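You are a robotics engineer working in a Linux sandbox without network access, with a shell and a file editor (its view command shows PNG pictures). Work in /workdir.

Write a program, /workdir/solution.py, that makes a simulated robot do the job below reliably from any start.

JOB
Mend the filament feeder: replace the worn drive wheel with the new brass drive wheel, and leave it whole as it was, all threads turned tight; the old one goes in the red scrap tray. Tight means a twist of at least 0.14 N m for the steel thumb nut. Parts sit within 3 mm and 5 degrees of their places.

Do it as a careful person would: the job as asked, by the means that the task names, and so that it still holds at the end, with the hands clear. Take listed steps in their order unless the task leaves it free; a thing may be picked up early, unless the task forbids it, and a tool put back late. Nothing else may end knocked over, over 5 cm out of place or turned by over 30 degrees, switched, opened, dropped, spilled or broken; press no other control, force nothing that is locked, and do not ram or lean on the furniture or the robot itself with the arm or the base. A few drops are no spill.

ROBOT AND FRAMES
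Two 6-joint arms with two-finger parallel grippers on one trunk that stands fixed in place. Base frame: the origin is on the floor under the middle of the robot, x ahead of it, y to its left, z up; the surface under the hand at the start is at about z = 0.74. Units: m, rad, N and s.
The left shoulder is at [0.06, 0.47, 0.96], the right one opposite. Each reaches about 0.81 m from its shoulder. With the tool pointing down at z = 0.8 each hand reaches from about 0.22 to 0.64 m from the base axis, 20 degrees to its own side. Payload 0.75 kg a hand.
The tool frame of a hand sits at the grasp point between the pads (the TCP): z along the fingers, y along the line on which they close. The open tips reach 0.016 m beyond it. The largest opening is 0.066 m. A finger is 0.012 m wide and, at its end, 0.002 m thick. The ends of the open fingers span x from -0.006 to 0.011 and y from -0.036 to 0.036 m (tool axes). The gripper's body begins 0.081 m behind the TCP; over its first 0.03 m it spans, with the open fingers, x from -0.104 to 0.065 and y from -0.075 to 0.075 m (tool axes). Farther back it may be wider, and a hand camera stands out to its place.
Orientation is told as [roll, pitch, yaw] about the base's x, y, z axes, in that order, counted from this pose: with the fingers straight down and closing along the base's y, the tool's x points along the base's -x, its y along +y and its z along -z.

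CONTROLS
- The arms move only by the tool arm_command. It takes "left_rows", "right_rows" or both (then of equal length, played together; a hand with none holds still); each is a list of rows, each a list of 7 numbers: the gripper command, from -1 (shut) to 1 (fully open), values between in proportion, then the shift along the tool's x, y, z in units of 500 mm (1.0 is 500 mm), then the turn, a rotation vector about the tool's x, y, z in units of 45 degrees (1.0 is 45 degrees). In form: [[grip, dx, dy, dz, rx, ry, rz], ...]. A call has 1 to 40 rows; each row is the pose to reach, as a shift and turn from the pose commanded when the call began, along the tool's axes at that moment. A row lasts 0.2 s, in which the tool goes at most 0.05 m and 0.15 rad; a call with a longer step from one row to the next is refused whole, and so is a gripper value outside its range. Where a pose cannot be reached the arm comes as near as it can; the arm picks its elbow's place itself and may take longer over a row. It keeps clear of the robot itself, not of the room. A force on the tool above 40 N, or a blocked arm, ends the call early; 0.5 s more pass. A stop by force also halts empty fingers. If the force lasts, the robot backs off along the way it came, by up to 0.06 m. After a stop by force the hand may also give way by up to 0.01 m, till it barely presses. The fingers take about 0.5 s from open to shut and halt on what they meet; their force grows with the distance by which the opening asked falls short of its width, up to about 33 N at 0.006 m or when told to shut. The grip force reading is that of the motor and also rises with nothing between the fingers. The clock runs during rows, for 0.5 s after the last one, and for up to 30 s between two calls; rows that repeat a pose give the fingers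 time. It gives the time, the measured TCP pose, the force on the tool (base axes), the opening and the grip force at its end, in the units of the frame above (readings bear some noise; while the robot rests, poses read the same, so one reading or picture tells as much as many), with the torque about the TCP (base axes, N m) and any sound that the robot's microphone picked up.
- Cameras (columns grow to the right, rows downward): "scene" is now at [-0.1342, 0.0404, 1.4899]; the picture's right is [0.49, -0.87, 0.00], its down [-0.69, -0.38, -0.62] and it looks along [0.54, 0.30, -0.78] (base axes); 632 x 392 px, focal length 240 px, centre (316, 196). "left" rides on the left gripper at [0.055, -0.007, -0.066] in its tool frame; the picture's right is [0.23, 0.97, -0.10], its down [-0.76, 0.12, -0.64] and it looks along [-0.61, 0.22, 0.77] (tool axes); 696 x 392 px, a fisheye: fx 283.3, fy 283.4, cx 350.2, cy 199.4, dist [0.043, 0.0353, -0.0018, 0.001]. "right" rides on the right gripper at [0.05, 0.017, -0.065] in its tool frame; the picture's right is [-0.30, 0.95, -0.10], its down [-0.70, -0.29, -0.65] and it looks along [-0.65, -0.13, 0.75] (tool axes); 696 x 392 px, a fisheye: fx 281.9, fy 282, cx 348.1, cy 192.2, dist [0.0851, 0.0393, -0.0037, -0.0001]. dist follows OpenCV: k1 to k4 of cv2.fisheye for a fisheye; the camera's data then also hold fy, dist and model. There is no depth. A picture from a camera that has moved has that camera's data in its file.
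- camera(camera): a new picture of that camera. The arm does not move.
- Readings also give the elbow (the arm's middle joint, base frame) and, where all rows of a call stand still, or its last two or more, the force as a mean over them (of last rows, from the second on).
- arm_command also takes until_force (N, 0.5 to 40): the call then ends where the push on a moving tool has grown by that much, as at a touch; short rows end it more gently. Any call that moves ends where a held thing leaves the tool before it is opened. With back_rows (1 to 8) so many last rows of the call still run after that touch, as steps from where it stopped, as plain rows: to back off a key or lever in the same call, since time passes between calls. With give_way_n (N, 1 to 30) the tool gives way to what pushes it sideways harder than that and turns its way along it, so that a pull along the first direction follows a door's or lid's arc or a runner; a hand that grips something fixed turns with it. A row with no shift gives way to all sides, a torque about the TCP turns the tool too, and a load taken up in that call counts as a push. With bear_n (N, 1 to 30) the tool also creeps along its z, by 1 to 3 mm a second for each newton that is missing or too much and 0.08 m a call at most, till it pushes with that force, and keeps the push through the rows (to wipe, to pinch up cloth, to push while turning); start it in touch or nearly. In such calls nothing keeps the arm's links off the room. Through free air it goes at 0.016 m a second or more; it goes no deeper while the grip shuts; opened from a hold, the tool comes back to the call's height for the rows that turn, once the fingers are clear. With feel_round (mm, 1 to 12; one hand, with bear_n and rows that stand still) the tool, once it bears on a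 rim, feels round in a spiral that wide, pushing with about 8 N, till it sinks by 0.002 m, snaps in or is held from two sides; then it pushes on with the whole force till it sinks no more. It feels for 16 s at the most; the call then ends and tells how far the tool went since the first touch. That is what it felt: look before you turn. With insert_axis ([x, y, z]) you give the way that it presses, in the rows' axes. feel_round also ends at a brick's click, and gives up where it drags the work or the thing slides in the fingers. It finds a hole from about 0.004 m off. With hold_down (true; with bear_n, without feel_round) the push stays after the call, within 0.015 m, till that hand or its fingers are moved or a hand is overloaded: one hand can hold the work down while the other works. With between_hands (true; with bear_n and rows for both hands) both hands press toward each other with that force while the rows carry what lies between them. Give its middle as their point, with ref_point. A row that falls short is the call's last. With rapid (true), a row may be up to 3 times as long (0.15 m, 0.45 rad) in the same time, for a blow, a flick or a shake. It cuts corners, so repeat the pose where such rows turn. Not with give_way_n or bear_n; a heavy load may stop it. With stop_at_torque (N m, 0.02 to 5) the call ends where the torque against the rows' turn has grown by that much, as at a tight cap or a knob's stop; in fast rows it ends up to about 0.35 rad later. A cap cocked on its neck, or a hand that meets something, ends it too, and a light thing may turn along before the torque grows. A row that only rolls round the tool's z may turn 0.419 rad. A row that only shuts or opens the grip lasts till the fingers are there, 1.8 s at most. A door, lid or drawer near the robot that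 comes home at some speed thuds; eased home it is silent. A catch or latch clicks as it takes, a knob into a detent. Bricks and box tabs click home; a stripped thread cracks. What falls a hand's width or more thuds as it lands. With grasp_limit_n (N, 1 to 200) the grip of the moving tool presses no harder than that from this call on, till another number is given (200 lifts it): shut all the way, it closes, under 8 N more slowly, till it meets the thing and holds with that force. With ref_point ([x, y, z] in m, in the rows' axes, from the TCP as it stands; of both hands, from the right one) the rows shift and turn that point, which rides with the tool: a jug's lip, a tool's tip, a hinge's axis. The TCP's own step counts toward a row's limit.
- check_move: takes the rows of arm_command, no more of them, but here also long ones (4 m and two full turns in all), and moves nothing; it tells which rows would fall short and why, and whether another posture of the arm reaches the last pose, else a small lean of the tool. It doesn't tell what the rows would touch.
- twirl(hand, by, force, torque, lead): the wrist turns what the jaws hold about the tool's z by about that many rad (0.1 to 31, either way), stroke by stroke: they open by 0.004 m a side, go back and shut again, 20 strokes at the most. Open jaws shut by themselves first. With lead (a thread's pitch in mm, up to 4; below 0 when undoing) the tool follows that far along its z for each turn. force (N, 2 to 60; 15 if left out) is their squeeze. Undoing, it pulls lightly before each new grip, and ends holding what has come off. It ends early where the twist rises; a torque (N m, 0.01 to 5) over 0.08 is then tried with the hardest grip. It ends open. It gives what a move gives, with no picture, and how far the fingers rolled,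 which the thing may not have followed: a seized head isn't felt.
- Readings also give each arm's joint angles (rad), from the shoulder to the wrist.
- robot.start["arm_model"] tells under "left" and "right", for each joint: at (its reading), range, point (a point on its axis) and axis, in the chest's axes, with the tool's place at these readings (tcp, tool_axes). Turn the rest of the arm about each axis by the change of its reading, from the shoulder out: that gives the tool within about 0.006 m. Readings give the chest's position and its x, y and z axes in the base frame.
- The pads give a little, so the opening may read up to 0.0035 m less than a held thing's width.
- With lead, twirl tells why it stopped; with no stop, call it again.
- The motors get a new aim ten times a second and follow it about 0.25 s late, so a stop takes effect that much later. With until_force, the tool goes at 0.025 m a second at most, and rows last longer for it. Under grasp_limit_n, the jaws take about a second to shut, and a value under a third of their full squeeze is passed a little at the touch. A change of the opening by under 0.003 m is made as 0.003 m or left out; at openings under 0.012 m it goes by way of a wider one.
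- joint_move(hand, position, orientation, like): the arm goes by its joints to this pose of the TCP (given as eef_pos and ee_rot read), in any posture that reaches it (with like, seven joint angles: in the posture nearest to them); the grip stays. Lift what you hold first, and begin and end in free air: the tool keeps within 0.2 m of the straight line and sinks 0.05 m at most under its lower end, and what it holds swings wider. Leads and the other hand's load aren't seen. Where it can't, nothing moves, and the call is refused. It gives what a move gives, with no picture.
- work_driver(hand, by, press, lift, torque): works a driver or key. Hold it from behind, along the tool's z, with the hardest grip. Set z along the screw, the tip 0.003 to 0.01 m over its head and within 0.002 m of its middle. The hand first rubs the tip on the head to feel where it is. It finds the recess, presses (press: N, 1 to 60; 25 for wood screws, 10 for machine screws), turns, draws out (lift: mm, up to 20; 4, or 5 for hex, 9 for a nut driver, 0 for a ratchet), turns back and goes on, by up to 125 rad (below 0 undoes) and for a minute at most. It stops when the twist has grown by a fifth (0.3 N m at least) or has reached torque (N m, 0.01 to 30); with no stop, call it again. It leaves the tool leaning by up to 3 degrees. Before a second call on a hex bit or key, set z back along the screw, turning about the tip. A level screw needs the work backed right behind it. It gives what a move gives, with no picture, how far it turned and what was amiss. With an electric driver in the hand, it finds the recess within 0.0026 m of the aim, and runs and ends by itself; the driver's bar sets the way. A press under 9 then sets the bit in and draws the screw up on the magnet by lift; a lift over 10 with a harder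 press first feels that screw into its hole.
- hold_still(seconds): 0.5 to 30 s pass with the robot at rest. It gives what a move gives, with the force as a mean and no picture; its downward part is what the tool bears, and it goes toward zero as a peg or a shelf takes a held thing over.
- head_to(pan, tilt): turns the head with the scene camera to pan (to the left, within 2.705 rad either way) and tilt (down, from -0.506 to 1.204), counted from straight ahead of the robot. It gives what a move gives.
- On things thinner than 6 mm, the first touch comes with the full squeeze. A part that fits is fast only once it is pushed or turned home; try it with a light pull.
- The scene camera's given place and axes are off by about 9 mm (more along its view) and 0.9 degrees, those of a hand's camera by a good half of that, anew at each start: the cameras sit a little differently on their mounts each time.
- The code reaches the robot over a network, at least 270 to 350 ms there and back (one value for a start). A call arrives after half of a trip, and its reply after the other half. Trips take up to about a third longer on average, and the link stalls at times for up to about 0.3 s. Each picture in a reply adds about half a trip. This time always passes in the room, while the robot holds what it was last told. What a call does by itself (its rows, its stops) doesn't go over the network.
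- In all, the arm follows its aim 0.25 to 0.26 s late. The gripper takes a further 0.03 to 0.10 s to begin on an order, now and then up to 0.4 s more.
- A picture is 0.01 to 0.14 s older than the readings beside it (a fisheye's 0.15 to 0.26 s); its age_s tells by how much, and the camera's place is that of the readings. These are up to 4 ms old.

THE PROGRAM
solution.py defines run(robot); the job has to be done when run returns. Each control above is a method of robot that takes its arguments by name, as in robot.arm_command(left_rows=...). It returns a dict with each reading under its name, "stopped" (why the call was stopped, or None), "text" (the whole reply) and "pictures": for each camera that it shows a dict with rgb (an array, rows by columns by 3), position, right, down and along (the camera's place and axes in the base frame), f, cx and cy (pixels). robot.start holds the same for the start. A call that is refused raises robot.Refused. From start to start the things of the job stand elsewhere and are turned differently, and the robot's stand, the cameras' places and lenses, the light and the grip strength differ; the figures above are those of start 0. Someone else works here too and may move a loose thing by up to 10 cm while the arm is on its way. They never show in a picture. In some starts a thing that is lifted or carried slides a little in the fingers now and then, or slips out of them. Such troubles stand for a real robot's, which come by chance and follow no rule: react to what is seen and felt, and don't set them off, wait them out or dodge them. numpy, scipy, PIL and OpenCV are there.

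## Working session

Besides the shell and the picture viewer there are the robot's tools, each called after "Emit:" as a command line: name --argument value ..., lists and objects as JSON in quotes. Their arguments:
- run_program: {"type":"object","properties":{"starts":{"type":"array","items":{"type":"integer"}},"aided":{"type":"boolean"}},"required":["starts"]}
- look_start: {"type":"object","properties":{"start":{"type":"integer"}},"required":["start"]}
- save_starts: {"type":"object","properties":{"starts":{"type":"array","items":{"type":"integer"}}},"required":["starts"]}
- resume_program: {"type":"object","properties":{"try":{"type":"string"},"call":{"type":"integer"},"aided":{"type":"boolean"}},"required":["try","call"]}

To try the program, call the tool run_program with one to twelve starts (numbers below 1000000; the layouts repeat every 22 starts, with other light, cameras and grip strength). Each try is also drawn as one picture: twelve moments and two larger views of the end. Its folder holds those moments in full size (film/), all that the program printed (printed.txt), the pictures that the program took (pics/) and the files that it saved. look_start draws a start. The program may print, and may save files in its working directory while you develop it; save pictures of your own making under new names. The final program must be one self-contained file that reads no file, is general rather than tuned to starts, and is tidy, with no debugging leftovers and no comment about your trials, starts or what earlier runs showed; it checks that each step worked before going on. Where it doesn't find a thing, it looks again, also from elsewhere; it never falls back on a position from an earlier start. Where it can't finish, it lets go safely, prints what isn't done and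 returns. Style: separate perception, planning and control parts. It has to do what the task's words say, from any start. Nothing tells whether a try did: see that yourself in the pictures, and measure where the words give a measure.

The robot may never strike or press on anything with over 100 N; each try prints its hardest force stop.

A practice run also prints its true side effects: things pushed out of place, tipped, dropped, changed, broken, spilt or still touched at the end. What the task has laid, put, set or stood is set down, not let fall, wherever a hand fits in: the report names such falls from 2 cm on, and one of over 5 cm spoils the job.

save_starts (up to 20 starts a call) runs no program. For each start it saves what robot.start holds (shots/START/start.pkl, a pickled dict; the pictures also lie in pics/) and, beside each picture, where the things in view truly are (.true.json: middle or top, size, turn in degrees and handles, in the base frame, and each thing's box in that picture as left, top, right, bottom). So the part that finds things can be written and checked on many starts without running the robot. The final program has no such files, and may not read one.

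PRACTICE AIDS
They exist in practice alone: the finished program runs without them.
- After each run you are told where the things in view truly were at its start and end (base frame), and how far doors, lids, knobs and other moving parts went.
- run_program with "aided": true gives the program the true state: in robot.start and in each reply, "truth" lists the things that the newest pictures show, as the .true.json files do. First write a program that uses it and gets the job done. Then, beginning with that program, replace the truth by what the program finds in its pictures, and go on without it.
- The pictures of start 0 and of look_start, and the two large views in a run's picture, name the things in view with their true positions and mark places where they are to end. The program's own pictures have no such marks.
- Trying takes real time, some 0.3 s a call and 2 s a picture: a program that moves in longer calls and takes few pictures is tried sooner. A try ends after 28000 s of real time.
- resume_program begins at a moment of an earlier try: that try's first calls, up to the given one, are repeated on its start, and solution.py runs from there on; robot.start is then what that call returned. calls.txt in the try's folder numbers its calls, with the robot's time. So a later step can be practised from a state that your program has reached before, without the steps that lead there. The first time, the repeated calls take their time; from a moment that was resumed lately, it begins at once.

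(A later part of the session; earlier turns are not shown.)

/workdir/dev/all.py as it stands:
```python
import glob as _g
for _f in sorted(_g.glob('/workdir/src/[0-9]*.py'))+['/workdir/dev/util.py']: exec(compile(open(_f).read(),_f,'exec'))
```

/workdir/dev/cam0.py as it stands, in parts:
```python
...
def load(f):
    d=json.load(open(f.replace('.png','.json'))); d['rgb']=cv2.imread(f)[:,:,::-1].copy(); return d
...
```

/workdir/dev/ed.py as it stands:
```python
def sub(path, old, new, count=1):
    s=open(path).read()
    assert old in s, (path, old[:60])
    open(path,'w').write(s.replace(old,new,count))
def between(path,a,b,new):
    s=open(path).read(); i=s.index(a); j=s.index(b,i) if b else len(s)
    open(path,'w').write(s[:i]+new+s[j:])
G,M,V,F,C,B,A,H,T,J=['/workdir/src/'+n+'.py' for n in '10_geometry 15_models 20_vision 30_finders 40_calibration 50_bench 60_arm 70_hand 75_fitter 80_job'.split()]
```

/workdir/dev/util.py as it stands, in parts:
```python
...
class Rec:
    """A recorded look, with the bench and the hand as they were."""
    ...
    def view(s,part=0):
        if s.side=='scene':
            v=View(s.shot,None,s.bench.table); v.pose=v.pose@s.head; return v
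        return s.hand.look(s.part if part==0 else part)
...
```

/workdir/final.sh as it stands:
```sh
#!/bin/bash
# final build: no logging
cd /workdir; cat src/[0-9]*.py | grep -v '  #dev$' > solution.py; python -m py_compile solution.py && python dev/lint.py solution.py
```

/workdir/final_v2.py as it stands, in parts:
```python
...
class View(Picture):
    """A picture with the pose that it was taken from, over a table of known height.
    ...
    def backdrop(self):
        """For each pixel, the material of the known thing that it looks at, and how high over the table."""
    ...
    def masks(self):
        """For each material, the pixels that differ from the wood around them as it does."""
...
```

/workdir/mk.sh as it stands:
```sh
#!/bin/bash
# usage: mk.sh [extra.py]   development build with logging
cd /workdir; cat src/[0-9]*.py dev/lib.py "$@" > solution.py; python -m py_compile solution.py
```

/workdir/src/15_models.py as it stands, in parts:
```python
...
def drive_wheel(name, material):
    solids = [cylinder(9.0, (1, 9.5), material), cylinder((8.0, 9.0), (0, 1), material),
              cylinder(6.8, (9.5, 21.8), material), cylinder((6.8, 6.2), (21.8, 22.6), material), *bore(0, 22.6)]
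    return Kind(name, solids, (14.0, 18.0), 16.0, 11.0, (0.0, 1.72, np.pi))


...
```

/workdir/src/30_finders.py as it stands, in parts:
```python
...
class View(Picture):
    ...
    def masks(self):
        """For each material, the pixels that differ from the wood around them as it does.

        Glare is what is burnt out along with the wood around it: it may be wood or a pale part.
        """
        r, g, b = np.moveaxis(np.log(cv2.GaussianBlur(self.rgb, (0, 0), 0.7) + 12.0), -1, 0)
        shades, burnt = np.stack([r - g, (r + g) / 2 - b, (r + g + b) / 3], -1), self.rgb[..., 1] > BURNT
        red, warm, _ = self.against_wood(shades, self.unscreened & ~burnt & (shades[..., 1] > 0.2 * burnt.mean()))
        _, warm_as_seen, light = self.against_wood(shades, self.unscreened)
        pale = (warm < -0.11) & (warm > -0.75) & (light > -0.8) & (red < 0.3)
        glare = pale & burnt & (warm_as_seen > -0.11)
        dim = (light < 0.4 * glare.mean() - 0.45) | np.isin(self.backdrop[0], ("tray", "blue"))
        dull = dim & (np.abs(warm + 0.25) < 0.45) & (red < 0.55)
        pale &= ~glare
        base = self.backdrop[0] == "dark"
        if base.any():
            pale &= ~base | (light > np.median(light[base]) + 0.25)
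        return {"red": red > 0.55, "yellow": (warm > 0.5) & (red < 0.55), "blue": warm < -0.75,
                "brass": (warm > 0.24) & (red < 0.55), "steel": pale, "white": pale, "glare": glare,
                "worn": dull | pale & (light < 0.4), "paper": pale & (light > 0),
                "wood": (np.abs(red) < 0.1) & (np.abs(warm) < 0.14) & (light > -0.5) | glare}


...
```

View /tmp/m.png

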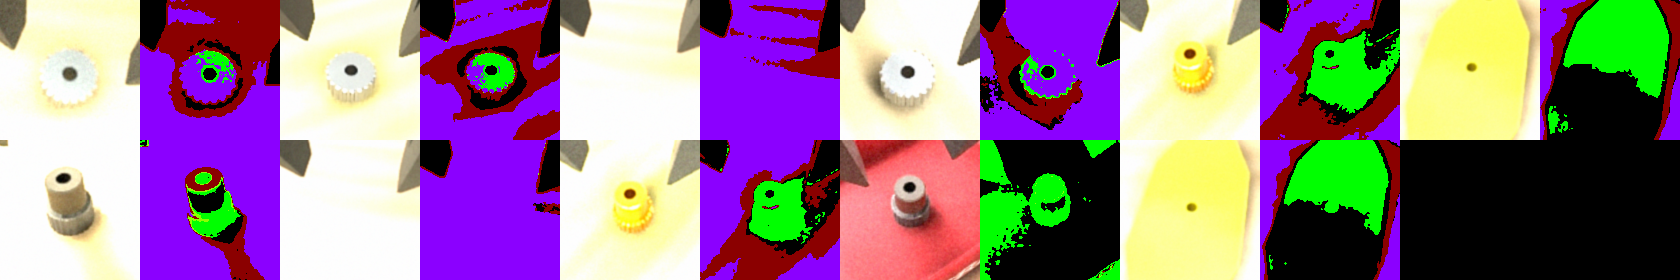

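```bash
cd /workdir && python - <<'EOF'
exec(open('dev/ed.py').read())
sub(F,'''np.isin(self.backdrop[0], ("tray", "blue"))
''','''np.isin(self.backdrop[0], ("tray", "blue")) & (red < 0.3)
''')
EOF
cat > dev/maskdiff.py <<'EOF'
exec(open('dev/all.py').read())
import importlib.util
sp=importlib.util.spec_from_file_location('old','final_v2.py'); old=importlib.util.module_from_spec(sp); sp.loader.exec_module(old)
VERBOSE=False; res={}
fs=sorted(glob.glob('runs/03[0-5]_start*/v*.pk'))
for i,f in enumerate(fs):
    d=pickle.load(open(f,'rb'))
    if d['side']!='scene' and i%8: continue
    r=Rec(f)
    try: v=r.view()
    except Exception as e: continue
    a=v.masks; b=old.View.masks.func(v); area=np.isin(v.backdrop[0],('table','tray','dark','blue','yellow'))
    for k in b: res.setdefault((r.side=='scene',k),[]).append((int(((a[k]!=b[k])&area).sum()),f[5:]))
    res.setdefault((r.side=='scene','glare'),[]).append((int((a['glare']&area).sum()),f[5:]))
for k,v in sorted(res.items()): print(k,len(v),np.percentile([x[0] for x in v],[50,90,99]).round(),sorted(v)[-3:])
EOF
time python dev/maskdiff.py
```

```text
(False, 'blue') 745 [0. 0. 6.] [(58, '030_start17/v017.pk'), (114, '030_start1/v032.pk'), (262, '035_start441/v039.pk')]
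(False, 'brass') 745 [0. 0. 4.] [(21, '032_start8/v096.pk'), (23, '030_start17/v017.pk'), (29, '032_start8/v080.pk')]
(False, 'glare') 745 [0. 0. 5.] [(12238, '030_start17/v001.pk'), (20208, '030_start17/v017.pk'), (52503, '030_start17/v049.pk')]
(False, 'paper') 745 [0. 1. 9.] [(24, '035_start441/v039.pk'), (27, '033_start1/v249.pk'), (92, '030_start5/v003.pk')]
(False, 'red') 745 [0. 0. 0.] [(1, '032_start8/v176.pk'), (4, '031_start8/v050.pk'), (9, '030_start17/v033.pk')]
(False, 'steel') 745 [ 0.  2. 19.] [(141, '030_start17/v017.pk'), (260, '035_start441/v039.pk'), (1390, '032_start0/v094.pk')]
(False, 'white') 745 [ 0.  2. 19.] [(141, '030_start17/v017.pk'), (260, '035_start441/v039.pk'), (1390, '032_start0/v094.pk')]
(False, 'wood') 745 [ 0.  1. 37.] [(259, '033_start15/v148.pk'), (333, '030_start17/v049.pk'), (1030, '032_start0/v094.pk')]
(False, 'worn') 745 [  17.  134. 1175.] [(1684, '032_start13/v007.pk'), (1741, '032_start0/v022.pk'), (2289, '031_start8/v026.pk')]
(False, 'yellow') 745 [0. 0. 5.] [(16, '032_start8/v096.pk'), (17, '032_start8/v080.pk'), (20, '030_start17/v017.pk')]
(True, 'blue') 337 [0. 0. 1.] [(1, '035_start455/v004.pk'), (1, '035_start459/v005.pk'), (1, '035_start459/v012.pk')]
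(True, 'brass') 337 [0. 0. 1.] [(1, '035_start459/v012.pk'), (2, '032_start4/v151.pk'), (2, '033_start9/v189.pk')]
(True, 'glare') 337 [0. 0. 0.] [(0, '035_start459/v004.pk'), (0, '035_start459/v005.pk'), (0, '035_start459/v012.pk')]
(True, 'paper') 337 [0. 1. 3.] [(3, '032_start10/v158.pk'), (3, '032_start4/v005.pk'), (3, '033_start14/v300.pk')]
(True, 'red') 337 [0. 0. 0.] [(0, '035_start459/v012.pk'), (1, '033_start1/v209.pk'), (1, '035_start441/v012.pk')]
(True, 'steel') 337 [0. 1. 3.] [(4, '030_start17/v012.pk'), (5, '032_start10/v158.pk'), (5, '033_start14/v300.pk')]
(True, 'white') 337 [0. 1. 3.] [(4, '030_start17/v012.pk'), (5, '032_start10/v158.pk'), (5, '033_start14/v300.pk')]
(True, 'wood') 337 [0. 1. 3.] [(5, '033_start1/v005.pk'), (6, '032_start4/v151.pk'), (9, '033_start14/v300.pk')]
(True, 'worn') 337 [0. 2. 5.] [(5, '032_start10/v158.pk'), (5, '033_start14/v300.pk'), (5, '033_start3/v085.pk')]
(True, 'yellow') 337 [0. 0. 0.] [(1, '032_start10/v158.pk'), (1, '033_start15/v004.pk'), (1, '033_start5/v291.pk')]
real	1m11.700s
user	0m54.053s
sys	0m4.296s
```

```bash
cd /workdir && for s in 20 5016 5018 5023 5024 5028 5033 5035 5019 5025 5030; do echo "== $s: scene pics $(ls runs/036_start$s/pics/*_scene.png | wc -l), left $(ls runs/036_start$s/pics/*_left.png | wc -l), right $(ls runs/036_start$s/pics/*_right.png | wc -l); joint moves: $(grep joint_move runs/036_start$s/calls.txt | cut -d' ' -f1 | tr '\n' ' ')"; awk 'NF>4' runs/036_start$s/calls.txt | cut -c1-200; done; cat runs/036_start5023/printed.txt
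```

```text
== 20: scene pics 4, left 53, right 9; joint moves: 1 6 450 637 
== 5016: scene pics 4, left 51, right 3; joint moves: 1 6 355 452 
== 5018: scene pics 4, left 51, right 10; joint moves: 1 6 208 393 553 
== 5023: scene pics 4, left 51, right 14; joint moves: 1 6 293 462 645 
== 5024: scene pics 4, left 57, right 3; joint moves: 1 6 309 418 
== 5028: scene pics 4, left 51, right 9; joint moves: 1 6 427 584 
== 5033: scene pics 4, left 53, right 9; joint moves: 1 6 240 540 782 
== 5035: scene pics 4, left 50, right 10; joint moves: 1 6 194 372 457 
== 5019: scene pics 4, left 54, right 12; joint moves: 1 6 485 681 
== 5025: scene pics 4, left 54, right 9; joint moves: 1 6 493 740 
== 5030: scene pics 4, left 54, right 13; joint moves: 1 6 413 595 
The feeder is whole again with the brass drive wheel, and the worn one is in the scrap tray.
```

```bash
cd /workdir && sed -n 255,330p runs/036_start5023/calls.txt | awk '{printf "%s:%s:%s  ", $1,$2,substr($4,1,3)}'; echo; ls runs/036_start5023/pics/*.png | sed 's/.*pics.//; s/.png//' | tr '\n' ' '; python - <<'EOF'
from PIL import Image, ImageDraw
import glob
d='runs/036_start5023/'
calls=[l.split() for l in open(d+'calls.txt')]; cams=[int(c[0]) for c in calls if c[3]=='camera']
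fs=[f for f in sorted(glob.glob(d+'pics/*.png')) if '/000_' not in f]
sel=[(c,f) for c,f in zip(cams,fs) if 255<c<330][:12]
m=Image.new('RGB',(464*3,262*4))
for i,(c,f) in enumerate(sel):
    im=Image.open(f).convert('RGB').resize((464,262)).rotate(180); ImageDraw.Draw(im).text((200,2),'%d %s'%(c,f[-9:-4]),fill=(0,255,0)); m.paste(im,((i%3)*464,(i//3)*262))
m.save('/tmp/m.png')
EOF
```

```text
255:601.9:arm  256:611.0:arm  257:611.4:cam  258:612.2:cam  259:615.3:arm  260:616.6:arm  261:618.0:arm  262:620.3:arm  263:625.6:arm  264:627.1:arm  265:632.2:arm  266:632.6:cam  267:635.8:arm  268:637.5:arm  269:639.2:arm  270:640.8:arm  271:643.1:arm  272:646.2:arm  273:646.6:cam  274:649.2:arm  275:652.0:arm  276:653.2:arm  277:654.7:arm  278:657.0:arm  279:657.4:cam  280:661.8:arm  281:662.2:cam  282:665.3:arm  283:667.0:arm  284:668.7:arm  285:670.4:arm  286:672.2:arm  287:673.4:arm  288:674.5:arm  289:676.1:arm  290:678.5:arm  291:682.0:arm  292:683.9:arm  293:685.0:joi  294:687.0:arm  295:687.4:cam  296:689.4:arm  297:692.1:arm  298:693.6:arm  299:695.9:arm  300:701.5:arm  301:702.0:cam  302:702.7:cam  303:706.4:arm  304:707.5:arm  305:709.0:arm  306:711.2:arm  307:717.2:arm  308:722.2:arm  309:722.6:cam  310:724.6:arm  311:726.3:arm  312:729.0:arm  313:730.8:arm  314:732.5:arm  315:734.0:arm  316:736.4:arm  317:740.5:arm  318:740.8:cam  319:743.1:arm  320:744.7:arm  321:746.4:arm  322:748.2:arm  323:749.9:arm  324:751.6:arm  325:754.2:arm  326:757.7:arm  327:759.0:arm  328:760.6:arm  329:763.8:arm  330:765.8:arm  
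000_left 000_right 000_scene 003_left 006_left 010_right 012_right 014_scene 015_scene 018_left 020_left 023_left 027_left 030_left 033_left 036_scene 038_right 041_right 043_right 046_right 052_left 067_left 068_left 077_left 128_left 129_left 136_left 247_left 248_left 255_left 265_left 266_left 273_left 281_left 282_left 291_left 300_left 301_left 310_right 317_right 324_right 326_right 341_right 347_right 348_right 356_left 365_left 379_left 382_left 393_left 404_left 407_left 413_left 423_left 426_left 431_left 442_left 455_left 518_left 533_left 535_left 543_left 557_left 707_left 740_left 743_left 753_left 763_left 778_left 
```

View /tmp/m.png

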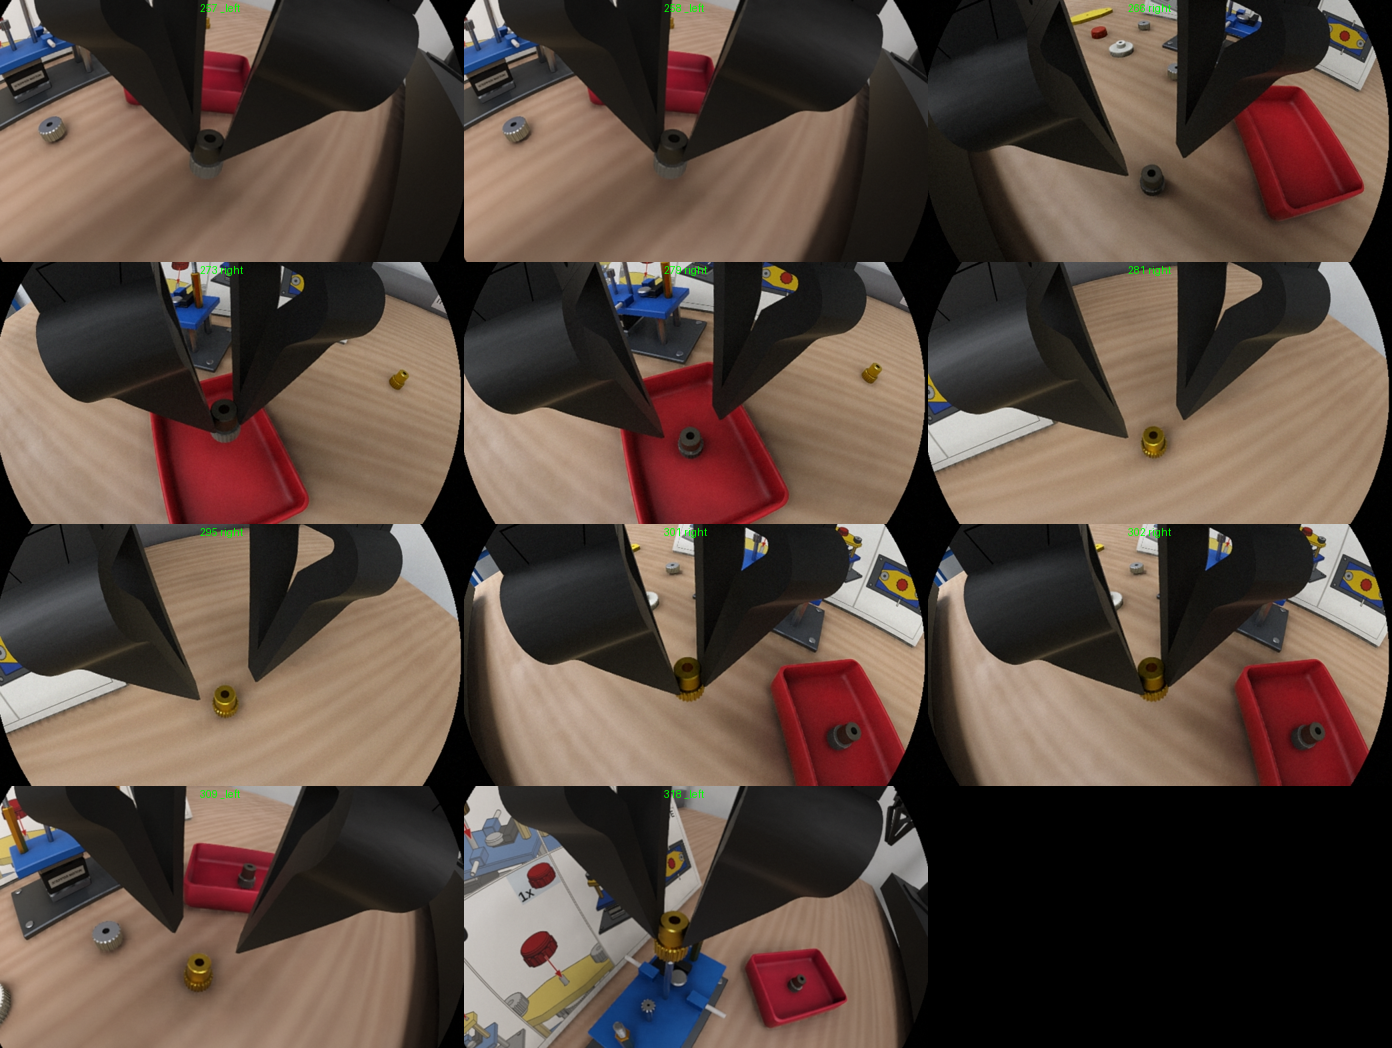

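```bash
cd /workdir && cat > solution.py <<'EOF'
def run(robot):
    print("\n".join(l for l in robot.start["text"].splitlines() if not l.startswith(("left_", "chest", "head"))), robot.start.get("stopped"))
EOF
```

```text
(no output)
```

Emit:
resume_program --try "036_start5023" --call 290

```text
start 5023: the program ran to its end; ended at 679 s after 0 calls; force stops 1, the hardest at 40 N; side effects: none; picture: runs/039_start5023/film.png
truly, at the start (base frame, m): brass drive wheel middle [0.541, -0.205, 0.76], turned 65.0 degrees; white gear middle [0.486, 0.078, 0.829], turned -83.0 degrees; feeder cover middle [0.486, 0.078, 0.841], turned -83.0 degrees; steel thumb nut middle [0.481, 0.123, 0.853], turned 47.0 degrees; steel thumb nut middle [0.492, 0.033, 0.853], turned 83.0 degrees; red hand wheel middle [0.486, 0.078, 0.853], turned -83.0 degrees; worn drive wheel middle [0.486, 0.078, 0.811], turned -83.0 degrees; scrap top [0.381, -0.047, 0.754], turned 46.0 degrees; red scrap tray middle [0.381, -0.047, 0.762], turned 46.0 degrees; leaflet middle [0.65, 0.085, 0.881], turned -83.0 degrees
truly, at the end (base frame, m): brass drive wheel middle [0.544, -0.204, 0.76], turned 67.0 degrees; white gear middle [0.394, 0.185, 0.757], turned -75.0 degrees; feeder cover middle [0.457, 0.376, 0.753], turned -15.0 degrees; steel thumb nut middle [0.393, 0.089, 0.756], turned -170.0 degrees; steel thumb nut middle [0.472, 0.217, 0.756], turned 14.0 degrees; red hand wheel middle [0.41, 0.264, 0.756], turned -74.0 degrees; worn drive wheel middle [0.382, -0.047, 0.764], turned -90.0 degrees; scrap top [0.381, -0.047, 0.754], turned 46.0 degrees; red scrap tray middle [0.381, -0.047, 0.762], turned 46.0 degrees; leaflet middle [0.65, 0.085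, 0.881], turned -83.0 degrees
time: 678.5
right_eef_pos: [0.5431, -0.2026, 0.7905]
right_ee_rot: [-0.073, -0.037, 0.036]
right_ft_force: [7.6, 4.6, -1.2]
right_wrist_torque: [-0.02, 0.07, -0.01]
right_finger_gap: 0.0242
right_gripper_force: 0.1
right_joint angles: [0.536, 0.906, 0.0, 1.035, -0.087, 1.206, 0.531]
right_elbow: [0.295, -0.331, 1.098]
right joints allow a turn about the tool's z of: [2.443, -3.491]
stops so far: 1, the hardest at 40 N None
```

Emit:
resume_program --try "036_start5023" --call 287

```text
start 5023: the program ran to its end; ended at 674 s after 0 calls; force stops 1, the hardest at 40 N; side effects: ff wheel is still touched; picture: runs/040_start5023/film.png
truly, at the start (base frame, m): brass drive wheel middle [0.541, -0.205, 0.76], turned 65.0 degrees; white gear middle [0.486, 0.078, 0.829], turned -83.0 degrees; feeder cover middle [0.486, 0.078, 0.841], turned -83.0 degrees; steel thumb nut middle [0.481, 0.123, 0.853], turned 47.0 degrees; steel thumb nut middle [0.492, 0.033, 0.853], turned 83.0 degrees; red hand wheel middle [0.486, 0.078, 0.853], turned -83.0 degrees; worn drive wheel middle [0.486, 0.078, 0.811], turned -83.0 degrees; scrap top [0.381, -0.047, 0.754], turned 46.0 degrees; red scrap tray middle [0.381, -0.047, 0.762], turned 46.0 degrees; leaflet middle [0.65, 0.085, 0.881], turned -83.0 degrees
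truly, at the end (base frame, m): brass drive wheel middle [0.543, -0.204, 0.76], turned 66.0 degrees; white gear middle [0.394, 0.185, 0.757], turned -75.0 degrees; feeder cover middle [0.457, 0.376, 0.753], turned -15.0 degrees; steel thumb nut middle [0.393, 0.089, 0.756], turned -170.0 degrees; steel thumb nut middle [0.472, 0.217, 0.756], turned 14.0 degrees; red hand wheel middle [0.41, 0.264, 0.756], turned -74.0 degrees; worn drive wheel middle [0.382, -0.047, 0.764], turned -90.0 degrees; scrap top [0.381, -0.047, 0.754], turned 46.0 degrees; red scrap tray middle [0.381, -0.047, 0.762], turned 46.0 degrees; leaflet middle [0.65, 0.085, 0.881], turned -83.0 degrees
time: 673.4
right_eef_pos: [0.546, -0.2007, 0.7766]
right_ee_rot: [-0.066, -0.047, 0.038]
right_ft_force: [0.1, 0.4, 0.5]
right_mean force: [1.68, 1.15, 2.2]
right_wrist_torque: [0.0, 0.08, 0.01]
right_finger_gap: 0.0121
right_gripper_force: 32.8
right_joint angles: [0.534, 0.932, 0.0, 1.031, -0.087, 1.171, 0.531]
right_elbow: [0.2981, -0.3291, 1.091]
right joints allow a turn about the tool's z of: [2.443, -3.491]
stops so far: 1, the hardest at 40 N
stopped in row 1 (right hand): the force on the tool passed its limit at 40 N (the readings are from after the stop); the commanded pose is now the measured one stopped in row 1 (right hand): the force on the tool passed its limit at 40 N (the readings are from after the stop); the commanded pose is now the measured one
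```

Emit:
resume_program --try "036_start5023" --call 286

```text
start 5023: the program ran to its end; ended at 672 s after 0 calls; force stops 0; side effects: none; picture: runs/041_start5023/film.png
truly, at the start (base frame, m): brass drive wheel middle [0.541, -0.205, 0.76], turned 65.0 degrees; white gear middle [0.486, 0.078, 0.829], turned -83.0 degrees; feeder cover middle [0.486, 0.078, 0.841], turned -83.0 degrees; steel thumb nut middle [0.481, 0.123, 0.853], turned 47.0 degrees; steel thumb nut middle [0.492, 0.033, 0.853], turned 83.0 degrees; red hand wheel middle [0.486, 0.078, 0.853], turned -83.0 degrees; worn drive wheel middle [0.486, 0.078, 0.811], turned -83.0 degrees; scrap top [0.381, -0.047, 0.754], turned 46.0 degrees; red scrap tray middle [0.381, -0.047, 0.762], turned 46.0 degrees; leaflet middle [0.65, 0.085, 0.881], turned -83.0 degrees
truly, at the end (base frame, m): brass drive wheel middle [0.541, -0.205, 0.76], turned 65.0 degrees; white gear middle [0.394, 0.185, 0.757], turned -75.0 degrees; feeder cover middle [0.457, 0.376, 0.753], turned -15.0 degrees; steel thumb nut middle [0.393, 0.089, 0.756], turned -170.0 degrees; steel thumb nut middle [0.472, 0.217, 0.756], turned 14.0 degrees; red hand wheel middle [0.41, 0.264, 0.756], turned -74.0 degrees; worn drive wheel middle [0.382, -0.047, 0.764], turned -90.0 degrees; scrap top [0.381, -0.047, 0.754], turned 46.0 degrees; red scrap tray middle [0.381, -0.047, 0.762], turned 46.0 degrees; leaflet middle [0.65, 0.085, 0.881], turned -83.0 degrees
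time: 672.2
right_eef_pos: [0.5447, -0.2013, 0.7738]
right_ee_rot: [-0.068, -0.042, 0.038]
right_ft_force: [2.8, 1.8, -0.7]
right_wrist_torque: [-0.06, 0.05, -0.02]
right_finger_gap: 0.0289
right_gripper_force: 0.1
right_joint angles: [0.534, 0.935, 0.0, 1.035, -0.086, 1.166, 0.531]
right_elbow: [0.298, -0.329, 1.09]
right joints allow a turn about the tool's z of: [2.443, -3.491] None
```

```bash
cd /workdir && ./final.sh; grep -n "PAD\b.*=\|TIP.*=" src/*.py | head -5; grep -n "def holds_for" -A22 src/50_bench.py; grep -h "closing.*drive" -A1 runs/035_*/log.txt runs/031_*/log.txt | grep gripped | awk '{print}' | sed 's/.*gap//' | tr '\n' ';'
```

```text
unused __len__ 436
2256 lines
src/15_models.py:10:FINGERTIP, WIDEST = 16.0, 66.0
src/50_bench.py:170:PAD, TIP = np.array([1.5, 0.0, FINGERTIP - 4]), np.array([3.0, 0.0, FINGERTIP])
src/60_arm.py:177:    def settle(self, pose, across=0.8, height=1.0, twist=0.03, point=PAD, tries=4):
196:def holds_for(kind, scale, tilt=0.0, pitches=PITCHES):
197-    """The ways to hold a part that rests at a tilt, each as the part's pose in the tool frame."""
198-    rest, holds = kind.resting(tilt, scale), []
199-    waist, hem = (kind.waist, kind.hem) if tilt < 0.1 else (7.0, 1.0)
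200-    for pitch in pitches:
201-        for roll in (0.0,) if kind.spins_freely(tilt) and -pitch in pitches else (0.0, np.pi):
202-            axes, pad = tool_axes(0.0, pitch) @ rotation(roll * UP), transform(rest, scale * waist * UP)
203-            pad[2] = max(pad[2], scale * hem + max(-axes[2] @ ((x, 0, FINGERTIP) - PAD) for x in (-2, 8)))
204-            holds.append(inverse(pose_of(pad - axes @ PAD, axes)) @ rest)
205-    return holds
206-
207-
208-def awkward_holds(kind, scale, tilt):
209-    """Holds for a part that is hard to get at.
210-
211-    The hand leans farther, or a little toward one finger, or takes a lying part by its ends.
212-    """
213-    holds, side = holds_for(kind, scale, tilt, tuple(np.arange(-9, 10) / 10)), 4.2 / kind.widths[0]
214-    up, middle = inverse(kind.resting(tilt, scale))[:3, 2], scale * kind.height / 2 * UP
215-    by_ends = [hold @ turned(np.eye(4), spin * up, middle) for hold in holds for spin in (np.pi / 2, -np.pi / 2)]
216-    return (holds + [turned(hold @ pose_of(-2.5 * up), (lean, 0, 0), PAD) for hold in holds for lean in (side, -side)]
217-            + (by_ends if abs(np.sin(tilt)) > 0.1 else []))
218-
 12.4 [-0.08 -0.34  0.56]; 12.2 [-0.4  -0.01  1.14]; 13.0 [ 0.76 -0.89  1.98]; 12.2 [-0.    0.29  0.55]; 12.2 [ 0.31  0.44 -0.67]; 12.2 [-0.29  0.08  0.91]; 12.2 [ 0.28 -0.73 -0.28]; 12.8 [-0.    0.5  -0.27]; 12.6 [ 1.23 -1.14  1.91]; 12.8 [ 0.11 -0.39 -0.71]; 11.8 [ 0.52 -0.76  0.33]; 12.0 [-1.15 -0.43  0.77]; 12.0 [-0.22  0.19  0.91]; 11.9 [ 0.99 -0.03 -0.79]; 11.9 [0.01 0.02 2.13]; 11.9 [ 0.49 -0.32  0.46]; 12.2 [-0.15  0.51  0.09]; 12.2 [ 0.02  0.53 -0.64]; 12.2 [-0.1   0.59 -0.92]; 12.2 [0.42 0.32 0.1 ]; 12.8 [ 0.08 -0.19 -0.83]; 12.8 [0.43 0.07 0.35]; 12.6 [0.56 0.53 0.58]; 12.2 [ 0.55 -0.44  0.3 ]; 12.2 [0.83 0.82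 0.58]; 12.2 [ 0.05 -0.1   0.1 ]; 12.0 [-0.17  0.35  0.2 ]; 12.6 [ 0.32 -0.7  -0.36]; 12.6 [0.33 0.55 0.63]; 12.4 [ 0.08 -0.08 -0.51]; 12.4 [ 0.15 -1.43 -0.33]; 12.4 [-0.33  0.79  0.6 ]; 12.4 [-0.88 -0.07  0.31]; 12.4 [-0.16  1.3   0.45]; 11.7 [-0.49  0.45  0.24]; 11.7 [-0.03  0.97  0.58]; 11.7 [-0.56 -0.81 -0.05]; 11.7 [0.17 0.05 0.03]; 12.0 [ 1.    0.42 -0.48]; 12.0 [0.95 0.8  1.98]; 12.0 [-0.34 -0.01 -0.42]; 12.8 [ 0.39 -0.53 -0.11]; 12.8 [ 1.03 -0.08 -0.75]; 12.8 [0.02 0.02 0.49]; 12.4 [-0.05 -0.05  1.09]; 12.4 [-0.07 -0.39 -0.73]; 12.4 [ 0.76 -0.    0.22]; 12.7 [-0.06  0.19  0.48]; 12.7 [ 0.27 -0.21 -0.67]; 12.7 [ 0.6  -1.    1.24]; 11.7 [0.2  0.99 0.02]; 12.0 [ 0.19 -0.01 -0.83]; 12.0 [-0.5   0.43 -0.98]; 11.9 [ 0.65 -0.28  0.78]; 11.9 [-0.48  0.03 -0.7 ]; 12.0 [-0.37  0.04  0.81]; 12.0 [ 0.01  0.5  -0.11]; 12.4 [-0.27  0.53 -1.27]; 12.2 [-0.01  0.07  0.29];
```

```bash
cd /workdir && python - <<'EOF'
exec(open('dev/ed.py').read())
sub(M,"(14.0, 18.0), 16.0, 11.0,","(14.0, 18.0), 17.5, 12.5,")
EOF
./mk.sh; grep -n "waist\|\.hem" src/*.py | grep -v '"""' | cut -c1-160
```

```text
src/15_models.py:32:    While it stands upright, the jaws take it at its waist and no lower than its hem. They may close
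src/15_models.py:36:    def __init__(self, name, solids, widths, waist, hem=1.0, tilts=(0.0,)):
src/15_models.py:37:        self.name, self.solids, self.widths, self.waist, self.hem, self.tilts = name, solids, widths, waist, hem, tilts
src/50_bench.py:199:    waist, hem = (kind.waist, kind.hem) if tilt < 0.1 else (7.0, 1.0)
src/50_bench.py:202:            axes, pad = tool_axes(0.0, pitch) @ rotation(roll * UP), transform(rest, scale * waist * UP)
```

Emit:
run_program --starts '[21,2028,221,220,110,2037,113,2023,2031,2003]' --aided true

```text
start 21: the program ran to its end; ended at 1666 s after 771 calls; force stops 0; side effects: none; picture: runs/042_start21/film.png
truly, at the start (base frame, m): brass drive wheel middle [0.541, -0.06, 0.753], turned 54.0 degrees; white gear middle [0.501, 0.101, 0.821], turned -84.0 degrees; feeder cover middle [0.501, 0.101, 0.833], turned -84.0 degrees; steel thumb nut middle [0.496, 0.146, 0.845], turned 107.0 degrees; steel thumb nut middle [0.505, 0.056, 0.845], turned 73.0 degrees; red hand wheel middle [0.501, 0.101, 0.845], turned -84.0 degrees; scrap top [0.38, -0.117, 0.747], turned 80.0 degrees; red scrap tray middle [0.38, -0.117, 0.755], turned 80.0 degrees
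truly, at the end (base frame, m): brass drive wheel middle [0.501, 0.101, 0.803], turned 60.0 degrees; feeder cover middle [0.501, 0.1, 0.833], turned -84.0 degrees; steel thumb nut middle [0.496, 0.146, 0.844], turned -121.0 degrees; steel thumb nut middle [0.505, 0.056, 0.844], turned -113.0 degrees; red hand wheel middle [0.501, 0.101, 0.845], turned -84.0 degrees; worn drive wheel middle [0.384, -0.117, 0.757], turned -84.0 degrees; scrap top [0.38, -0.117, 0.747], turned 80.0 degrees; red scrap tray middle [0.38, -0.117, 0.755], turned 80.0 degrees
The feeder is whole again with the brass drive wheel, and the worn one is in the scrap tray.

start 2028: the program ran to its end; ended at 1282 s after 626 calls; force stops 0; side effects: none; picture: runs/042_start2028/film.png
truly, at the start (base frame, m): brass drive wheel middle [0.349, 0.005, 0.744], turned -87.0 degrees; feeder cover middle [0.489, 0.171, 0.829], turned -86.0 degrees; steel thumb nut middle [0.486, 0.218, 0.84], turned -86.0 degrees; steel thumb nut middle [0.492, 0.123, 0.84], turned 60.0 degrees; red hand wheel middle [0.489, 0.171, 0.841], turned -86.0 degrees; scrap top [0.49, -0.039, 0.737], turned -101.0 degrees; red scrap tray middle [0.49, -0.039, 0.746], turned -101.0 degrees; leaflet middle [0.674, 0.253, 0.862], turned -82.0 degrees
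truly, at the end (base frame, m): feeder cover middle [0.489, 0.17, 0.829], turned -86.0 degrees; steel thumb nut middle [0.486, 0.218, 0.84], turned -145.0 degrees; steel thumb nut middle [0.492, 0.123, 0.84], turned -23.0 degrees; red hand wheel middle [0.489, 0.171, 0.841], turned -96.0 degrees; worn drive wheel middle [0.492, -0.037, 0.748], turned -41.0 degrees; scrap top [0.49, -0.039, 0.737], turned -101.0 degrees; leaflet middle [0.674, 0.253, 0.862], turned -82.0 degrees
The feeder is whole again with the brass drive wheel, and the worn one is in the scrap tray.

start 221: the program ran to its end; ended at 1418 s after 665 calls; force stops 0; side effects: none; picture: runs/042_start221/film.png
truly, at the start (base frame, m): feeder cover middle [0.502, 0.141, 0.828], turned -88.0 degrees; steel thumb nut middle [0.504, 0.094, 0.84], turned -89.0 degrees; red hand wheel middle [0.502, 0.141, 0.84], turned -88.0 degrees; scrap top [0.573, -0.032, 0.739], turned 72.0 degrees; red scrap tray middle [0.573, -0.032, 0.747], turned 72.0 degrees
truly, at the end (base frame, m): feeder cover middle [0.502, 0.141, 0.828], turned -88.0 degrees; steel thumb nut middle [0.501, 0.187, 0.839], turned 157.0 degrees; steel thumb nut middle [0.504, 0.094, 0.839], turned -153.0 degrees; red hand wheel middle [0.502, 0.141, 0.84], turned -88.0 degrees; worn drive wheel middle [0.574, -0.028, 0.749], turned -138.0 degrees; scrap top [0.573, -0.032, 0.739], turned 72.0 degrees
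The feeder is whole again with the brass drive wheel, and the worn one is in the scrap tray.

start 220: the program ran to its end; ended at 1157 s after 554 calls; force stops 0; side effects: none; picture: runs/042_start220/film.png
truly, at the start (base frame, m): brass drive wheel middle [0.405, 0.305, 0.751], turned -143.0 degrees; white gear middle [0.479, 0.228, 0.824], turned -83.0 degrees; feeder cover middle [0.479, 0.228, 0.837], turned -83.0 degrees; steel thumb nut middle [0.474, 0.275, 0.848], turned 58.0 degrees; steel thumb nut middle [0.485, 0.18, 0.849], turned 144.0 degrees; red hand wheel middle [0.479, 0.228, 0.849], turned -83.0 degrees; worn drive wheel middle [0.479, 0.228, 0.805], turned -83.0 degrees; scrap top [0.434, 0.068, 0.744], turned -68.0 degrees; red scrap tray middle [0.434, 0.068, 0.752], turned -68.0 degrees; leaflet middle [0.658, 0.133, 0.871], turned -88.0 degrees
truly, at the end (base frame, m): feeder cover middle [0.48, 0.227, 0.837], turned -83.0 degrees; steel thumb nut middle [0.474, 0.275, 0.848], turned 169.0 degrees; steel thumb nut middle [0.485, 0.18, 0.848], turned -59.0 degrees; red hand wheel middle [0.479, 0.228, 0.849], turned -82.0 degrees; worn drive wheel middle [0.435, 0.067, 0.755], turned -43.0 degrees; scrap top [0.434, 0.068, 0.744], turned -68.0 degrees
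The feeder is whole again with the brass drive wheel, and the worn one is in the scrap tray.

start 110: the program ran to its end; ended at 1038 s after 504 calls; force stops 0; side effects: none; picture: runs/042_start110/film.png
truly, at the start (base frame, m): brass drive wheel middle [0.405, 0.305, 0.751], turned -143.0 degrees; white gear middle [0.479, 0.228, 0.824], turned -83.0 degrees; feeder cover middle [0.479, 0.228, 0.837], turned -83.0 degrees; steel thumb nut middle [0.474, 0.275, 0.848], turned 58.0 degrees; steel thumb nut middle [0.485, 0.18, 0.849], turned 144.0 degrees; red hand wheel middle [0.479, 0.228, 0.849], turned -83.0 degrees; worn drive wheel middle [0.479, 0.228, 0.805], turned -83.0 degrees; scrap top [0.434, 0.068, 0.744], turned -68.0 degrees; red scrap tray middle [0.434, 0.068, 0.752], turned -68.0 degrees; leaflet middle [0.658, 0.134, 0.871], turned -88.0 degrees
truly, at the end (base frame, m): feeder cover middle [0.479, 0.228, 0.837], turned -83.0 degrees; steel thumb nut middle [0.474, 0.275, 0.848], turned -180.0 degrees; steel thumb nut middle [0.485, 0.18, 0.848], turned -56.0 degrees; red hand wheel middle [0.479, 0.228, 0.849], turned -83.0 degrees; worn drive wheel middle [0.435, 0.068, 0.755], turned -54.0 degrees; scrap top [0.434, 0.068, 0.744], turned -68.0 degrees
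The feeder is whole again with the brass drive wheel, and the worn one is in the scrap tray.

start 2037: the program ran to its end; ended at 1214 s after 587 calls; force stops 0; side effects: none; picture: runs/042_start2037/film.png
truly, at the start (base frame, m): brass drive wheel middle [0.46, -0.108, 0.744], turned 159.0 degrees; white gear middle [0.531, 0.185, 0.812], turned -88.0 degrees; feeder cover middle [0.531, 0.185, 0.825], turned -88.0 degrees; steel thumb nut middle [0.529, 0.23, 0.836], turned 24.0 degrees; steel thumb nut middle [0.532, 0.141, 0.836], turned -52.0 degrees; red hand wheel middle [0.531, 0.185, 0.836], turned -88.0 degrees; worn drive wheel middle [0.531, 0.185, 0.795], turned -88.0 degrees; scrap top [0.591, -0.066, 0.738], turned 142.0 degrees; red scrap tray middle [0.591, -0.066, 0.747], turned 142.0 degrees; leaflet middle [0.708, 0.279, 0.867], turned -97.0 degrees
truly, at the end (base frame, m): feeder cover middle [0.53, 0.186, 0.825], turned -88.0 degrees; steel thumb nut middle [0.529, 0.23, 0.835], turned 153.0 degrees; steel thumb nut middle [0.532, 0.141, 0.835], turned -9.0 degrees; red hand wheel middle [0.531, 0.185, 0.836], turned 17.0 degrees; worn drive wheel middle [0.595, -0.063, 0.748], turned -84.0 degrees; scrap top [0.591, -0.066, 0.738], turned 142.0 degrees; leaflet middle [0.708, 0.279, 0.867], turned -97.0 degrees
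The feeder is whole again with the brass drive wheel, and the worn one is in the scrap tray.

start 113: the program ran to its end; ended at 1641 s after 757 calls; force stops 0; side effects: none; picture: runs/042_start113/film.png
truly, at the start (base frame, m): brass drive wheel middle [0.562, -0.002, 0.751], turned -23.0 degrees; feeder cover middle [0.509, 0.107, 0.832], turned -95.0 degrees; steel thumb nut middle [0.513, 0.152, 0.843], turned -95.0 degrees; steel thumb nut middle [0.505, 0.061, 0.843], turned 171.0 degrees; red hand wheel middle [0.509, 0.107, 0.844], turned -95.0 degrees; scrap top [0.37, -0.046, 0.744], turned 14.0 degrees; red scrap tray middle [0.37, -0.046, 0.752], turned 14.0 degrees; leaflet middle [0.721, 0.072, 0.873], turned -99.0 degrees
truly, at the end (base frame, m): feeder cover middle [0.509, 0.107, 0.832], turned -95.0 degrees; steel thumb nut middle [0.513, 0.152, 0.843], turned 120.0 degrees; steel thumb nut middle [0.505, 0.061, 0.843], turned -84.0 degrees; red hand wheel middle [0.509, 0.107, 0.844], turned -95.0 degrees; worn drive wheel middle [0.372, -0.046, 0.754], turned -47.0 degrees; scrap top [0.37, -0.046, 0.744], turned 14.0 degrees; red scrap tray middle [0.37, -0.046, 0.752], turned 14.0 degrees
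The feeder is whole again with the brass drive wheel, and the worn one is in the scrap tray.

start 2023: the program ran to its end; ended at 1601 s after 746 calls; force stops 0; side effects: none; picture: runs/042_start2023/film.png
truly, at the start (base frame, m): brass drive wheel middle [0.541, -0.06, 0.753], turned 54.0 degrees; feeder cover middle [0.501, 0.101, 0.833], turned -84.0 degrees; steel thumb nut middle [0.496, 0.145, 0.845], turned 107.0 degrees; steel thumb nut middle [0.505, 0.056, 0.845], turned 73.0 degrees; red hand wheel middle [0.501, 0.101, 0.845], turned -84.0 degrees; scrap top [0.38, -0.117, 0.747], turned 80.0 degrees; red scrap tray middle [0.38, -0.117, 0.755], turned 80.0 degrees; leaflet middle [0.75, 0.084, 0.882], turned -90.0 degrees
truly, at the end (base frame, m): feeder cover middle [0.501, 0.1, 0.833], turned -85.0 degrees; steel thumb nut middle [0.496, 0.145, 0.844], turned -121.0 degrees; steel thumb nut middle [0.505, 0.056, 0.844], turned -105.0 degrees; red hand wheel middle [0.501, 0.101, 0.845], turned -85.0 degrees; worn drive wheel middle [0.38, -0.119, 0.757], turned -100.0 degrees; scrap top [0.381, -0.117, 0.747], turned 80.0 degrees; red scrap tray middle [0.381, -0.117, 0.755], turned 80.0 degrees
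The feeder is whole again with the brass drive wheel, and the worn one is in the scrap tray.

start 2031: the program ran to its end; ended at 1569 s after 730 calls; force stops 0; side effects: none; picture: runs/042_start2031/film.png
truly, at the start (base frame, m): brass drive wheel middle [0.541, -0.205, 0.76], turned 65.0 degrees; feeder cover middle [0.486, 0.078, 0.841], turned -83.0 degrees; steel thumb nut middle [0.481, 0.123, 0.853], turned 47.0 degrees; steel thumb nut middle [0.492, 0.033, 0.853], turned 83.0 degrees; red hand wheel middle [0.486, 0.078, 0.853], turned -83.0 degrees; scrap top [0.381, -0.047, 0.754], turned 46.0 degrees; red scrap tray middle [0.381, -0.047, 0.762], turned 46.0 degrees
truly, at the end (base frame, m): feeder cover middle [0.487, 0.078, 0.841], turned -83.0 degrees; steel thumb nut middle [0.481, 0.123, 0.852], turned -148.0 degrees; steel thumb nut middle [0.492, 0.033, 0.852], turned -109.0 degrees; red hand wheel middle [0.486, 0.078, 0.853], turned -83.0 degrees; worn drive wheel middle [0.383, -0.046, 0.764], turned -90.0 degrees; scrap top [0.381, -0.047, 0.754], turned 46.0 degrees; red scrap tray middle [0.381, -0.047, 0.762], turned 46.0 degrees
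The feeder is whole again with the brass drive wheel, and the worn one is in the scrap tray.

start 2003: the program ran to its end; ended at 1668 s after 746 calls; force stops 0; side effects: none; picture: runs/042_start2003/film.png
truly, at the start (base frame, m): feeder cover middle [0.502, 0.141, 0.828], turned -88.0 degrees; steel thumb nut middle [0.501, 0.187, 0.839], turned -10.0 degrees; steel thumb nut middle [0.504, 0.095, 0.84], turned -89.0 degrees; red hand wheel middle [0.502, 0.141, 0.84], turned -88.0 degrees; scrap top [0.573, -0.032, 0.739], turned 72.0 degrees; red scrap tray middle [0.573, -0.032, 0.747], turned 72.0 degrees
truly, at the end (base frame, m): feeder cover middle [0.503, 0.14, 0.828], turned -88.0 degrees; steel thumb nut middle [0.501, 0.187, 0.839], turned 156.0 degrees; steel thumb nut middle [0.504, 0.094, 0.839], turned -136.0 degrees; red hand wheel middle [0.502, 0.141, 0.84], turned -91.0 degrees; scrap top [0.573, -0.032, 0.739], turned 72.0 degrees
The feeder is whole again with the brass drive wheel, and the worn one is in the scrap tray.
```

```bash
cd /workdir && ./final.sh; cp solution.py final_v3.py; cat dev/sum.sh; dev/sum.sh 42; grep -h "gripped.*drive" runs/042_*/log.txt | sed 's/.*\[//; s/\]//' | awk '{print $3}' | sort -n | tr '\n' ' '; echo; grep -h "on seat" runs/042_start21/log.txt | cut -c1-90
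```

```text
unused __len__ 436
2256 lines
#!/bin/bash
for d in /workdir/runs/$(printf %03d $1)_start*; do echo "== ${d##*_} threads $(grep -c '  thread' $d/log.txt) slid $(grep -c SLID $d/log.txt) travelmax $(grep '  travel' $d/log.txt | sort -k2 -g | tail -1 | cut -c10-)"; awk '/^STEP/{s=$2 $3 $4} /MISHAP|Traceback|GAVE/{print "   ",s,$0}' $d/log.txt | sed 's/a move was stopped (stopped in //; s/; the commanded pose is now the measured one)//; s/MISHAP//; s/(left hand): //' | cut -c1-130; done
== start110 threads 6 slid 0 travelmax 3.8
    install['cover']call  row 7 the held thing left the tool call 256 
== start113 threads 7 slid 0 travelmax 7.6
== start2003 threads 11 slid 3 travelmax 4.6
    install['brassdrive  the brass drive wheel is not on its pin call 308 
== start2023 threads 6 slid 0 travelmax 7.9
== start2028 threads 15 slid 1 travelmax 4.2
    install['redhand  the red hand wheel does not go onto its pin call 582 
== start2031 threads 9 slid 0 travelmax 8.5
== start2037 threads 6 slid 0 travelmax 7.1
== start21 threads 6 slid 0 travelmax 3.8
== start220 threads 7 slid 0 travelmax 4.6
    lay_aside['redhand  row 17 the held thing left the tool call 39 
== start221 threads 6 slid 0 travelmax 8.2
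-1.2 -0.88 -0.78 -0.77 -0.73 -0.72 -0.61 -0.58 -0.5 -0.46 -0.45 -0.33 -0.29 -0.29 -0.28 -0.25 -0.23 -0.16 -0.06 -0.02 0.03 0.04 0.09 0.11 0.25 0.45 0.48 0.65 0.75 0.89 0.9 0.91 1.07 1.25 1.35 1.4 
  on seat red hand wheel [-0.07  0.08  0.36] sup 0.97 n 77 e 1.71 lean 0.05 roll -0.02
  on seat thumb nut [-0.13 -0.03  1.8 ] sup 0.93 n 50 e 1.61 lean 0.00 roll 0.04
  on seat thumb nut [0.05 0.07 0.71] sup 0.88 n 35 e 1.49 lean 0.22 roll -0.08
  on seat cover [-0.07  0.01  0.23] sup 0.96 n 94 e 1.77 lean 0.10 roll 0.81
  on seat white gear [-0.06  0.26  1.61] sup 0.93 n 62 e 1.66 lean 0.10 roll 0.53
  on seat worn drive wheel [-0.09 -0.06  1.36] sup 1.00 n 36 e 1.70 lean 0.10 roll 0.53
  on seat brass drive wheel [0.46 0.19 2.14] sup 0.85 n 34 e 1.34 lean 0.10 roll 0.53
  on seat white gear [-0.05  0.15  2.13] sup 0.91 n 63 e 1.67 lean 0.10 roll 0.54
  on seat cover [ 0.02  0.02 -0.02] sup 1.00 n 100 e 1.85 lean 0.10 roll 0.81
  on seat thumb nut [-0.32 -0.01  5.18] sup 0.97 n 57 e 1.65 lean 0.00 roll 0.04
  on seat thumb nut [-0.28 -0.16  0.15] sup 0.96 n 48 e 1.61 lean 0.00 roll 0.04
  on seat thumb nut [-0.29  0.08  0.61] sup 0.98 n 46 e 1.61 lean 0.00 roll 0.04
  on seat thumb nut [0.13 0.1  4.43] sup 0.88 n 38 e 1.54 lean 0.22 roll -0.08
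  on seat thumb nut [ 0.09  0.15 -0.31] sup 0.89 n 32 e 1.52 lean 0.22 roll -0.07
  on seat thumb nut [-0.04  0.02 -0.39] sup 0.76 n 28 e 1.41 lean 0.22 roll -0.08
  on seat thumb nut [-0.18  0.04 -0.62] sup 0.76 n 32 e 1.39 lean 0.22 roll -0.08
  on seat thumb nut [-0.07  0.02 -0.53] sup 0.85 n 41 e 1.52 lean 0.22 roll -0.07
  on seat red hand wheel [-0.14 -0.01  1.7 ] sup 0.96 n 76 e 1.75 lean 0.05 roll -0.02
  on seat red hand wheel [-0.21  0.03  0.19] sup 0.96 n 79 e 1.68 lean 0.05 roll -0.01
```

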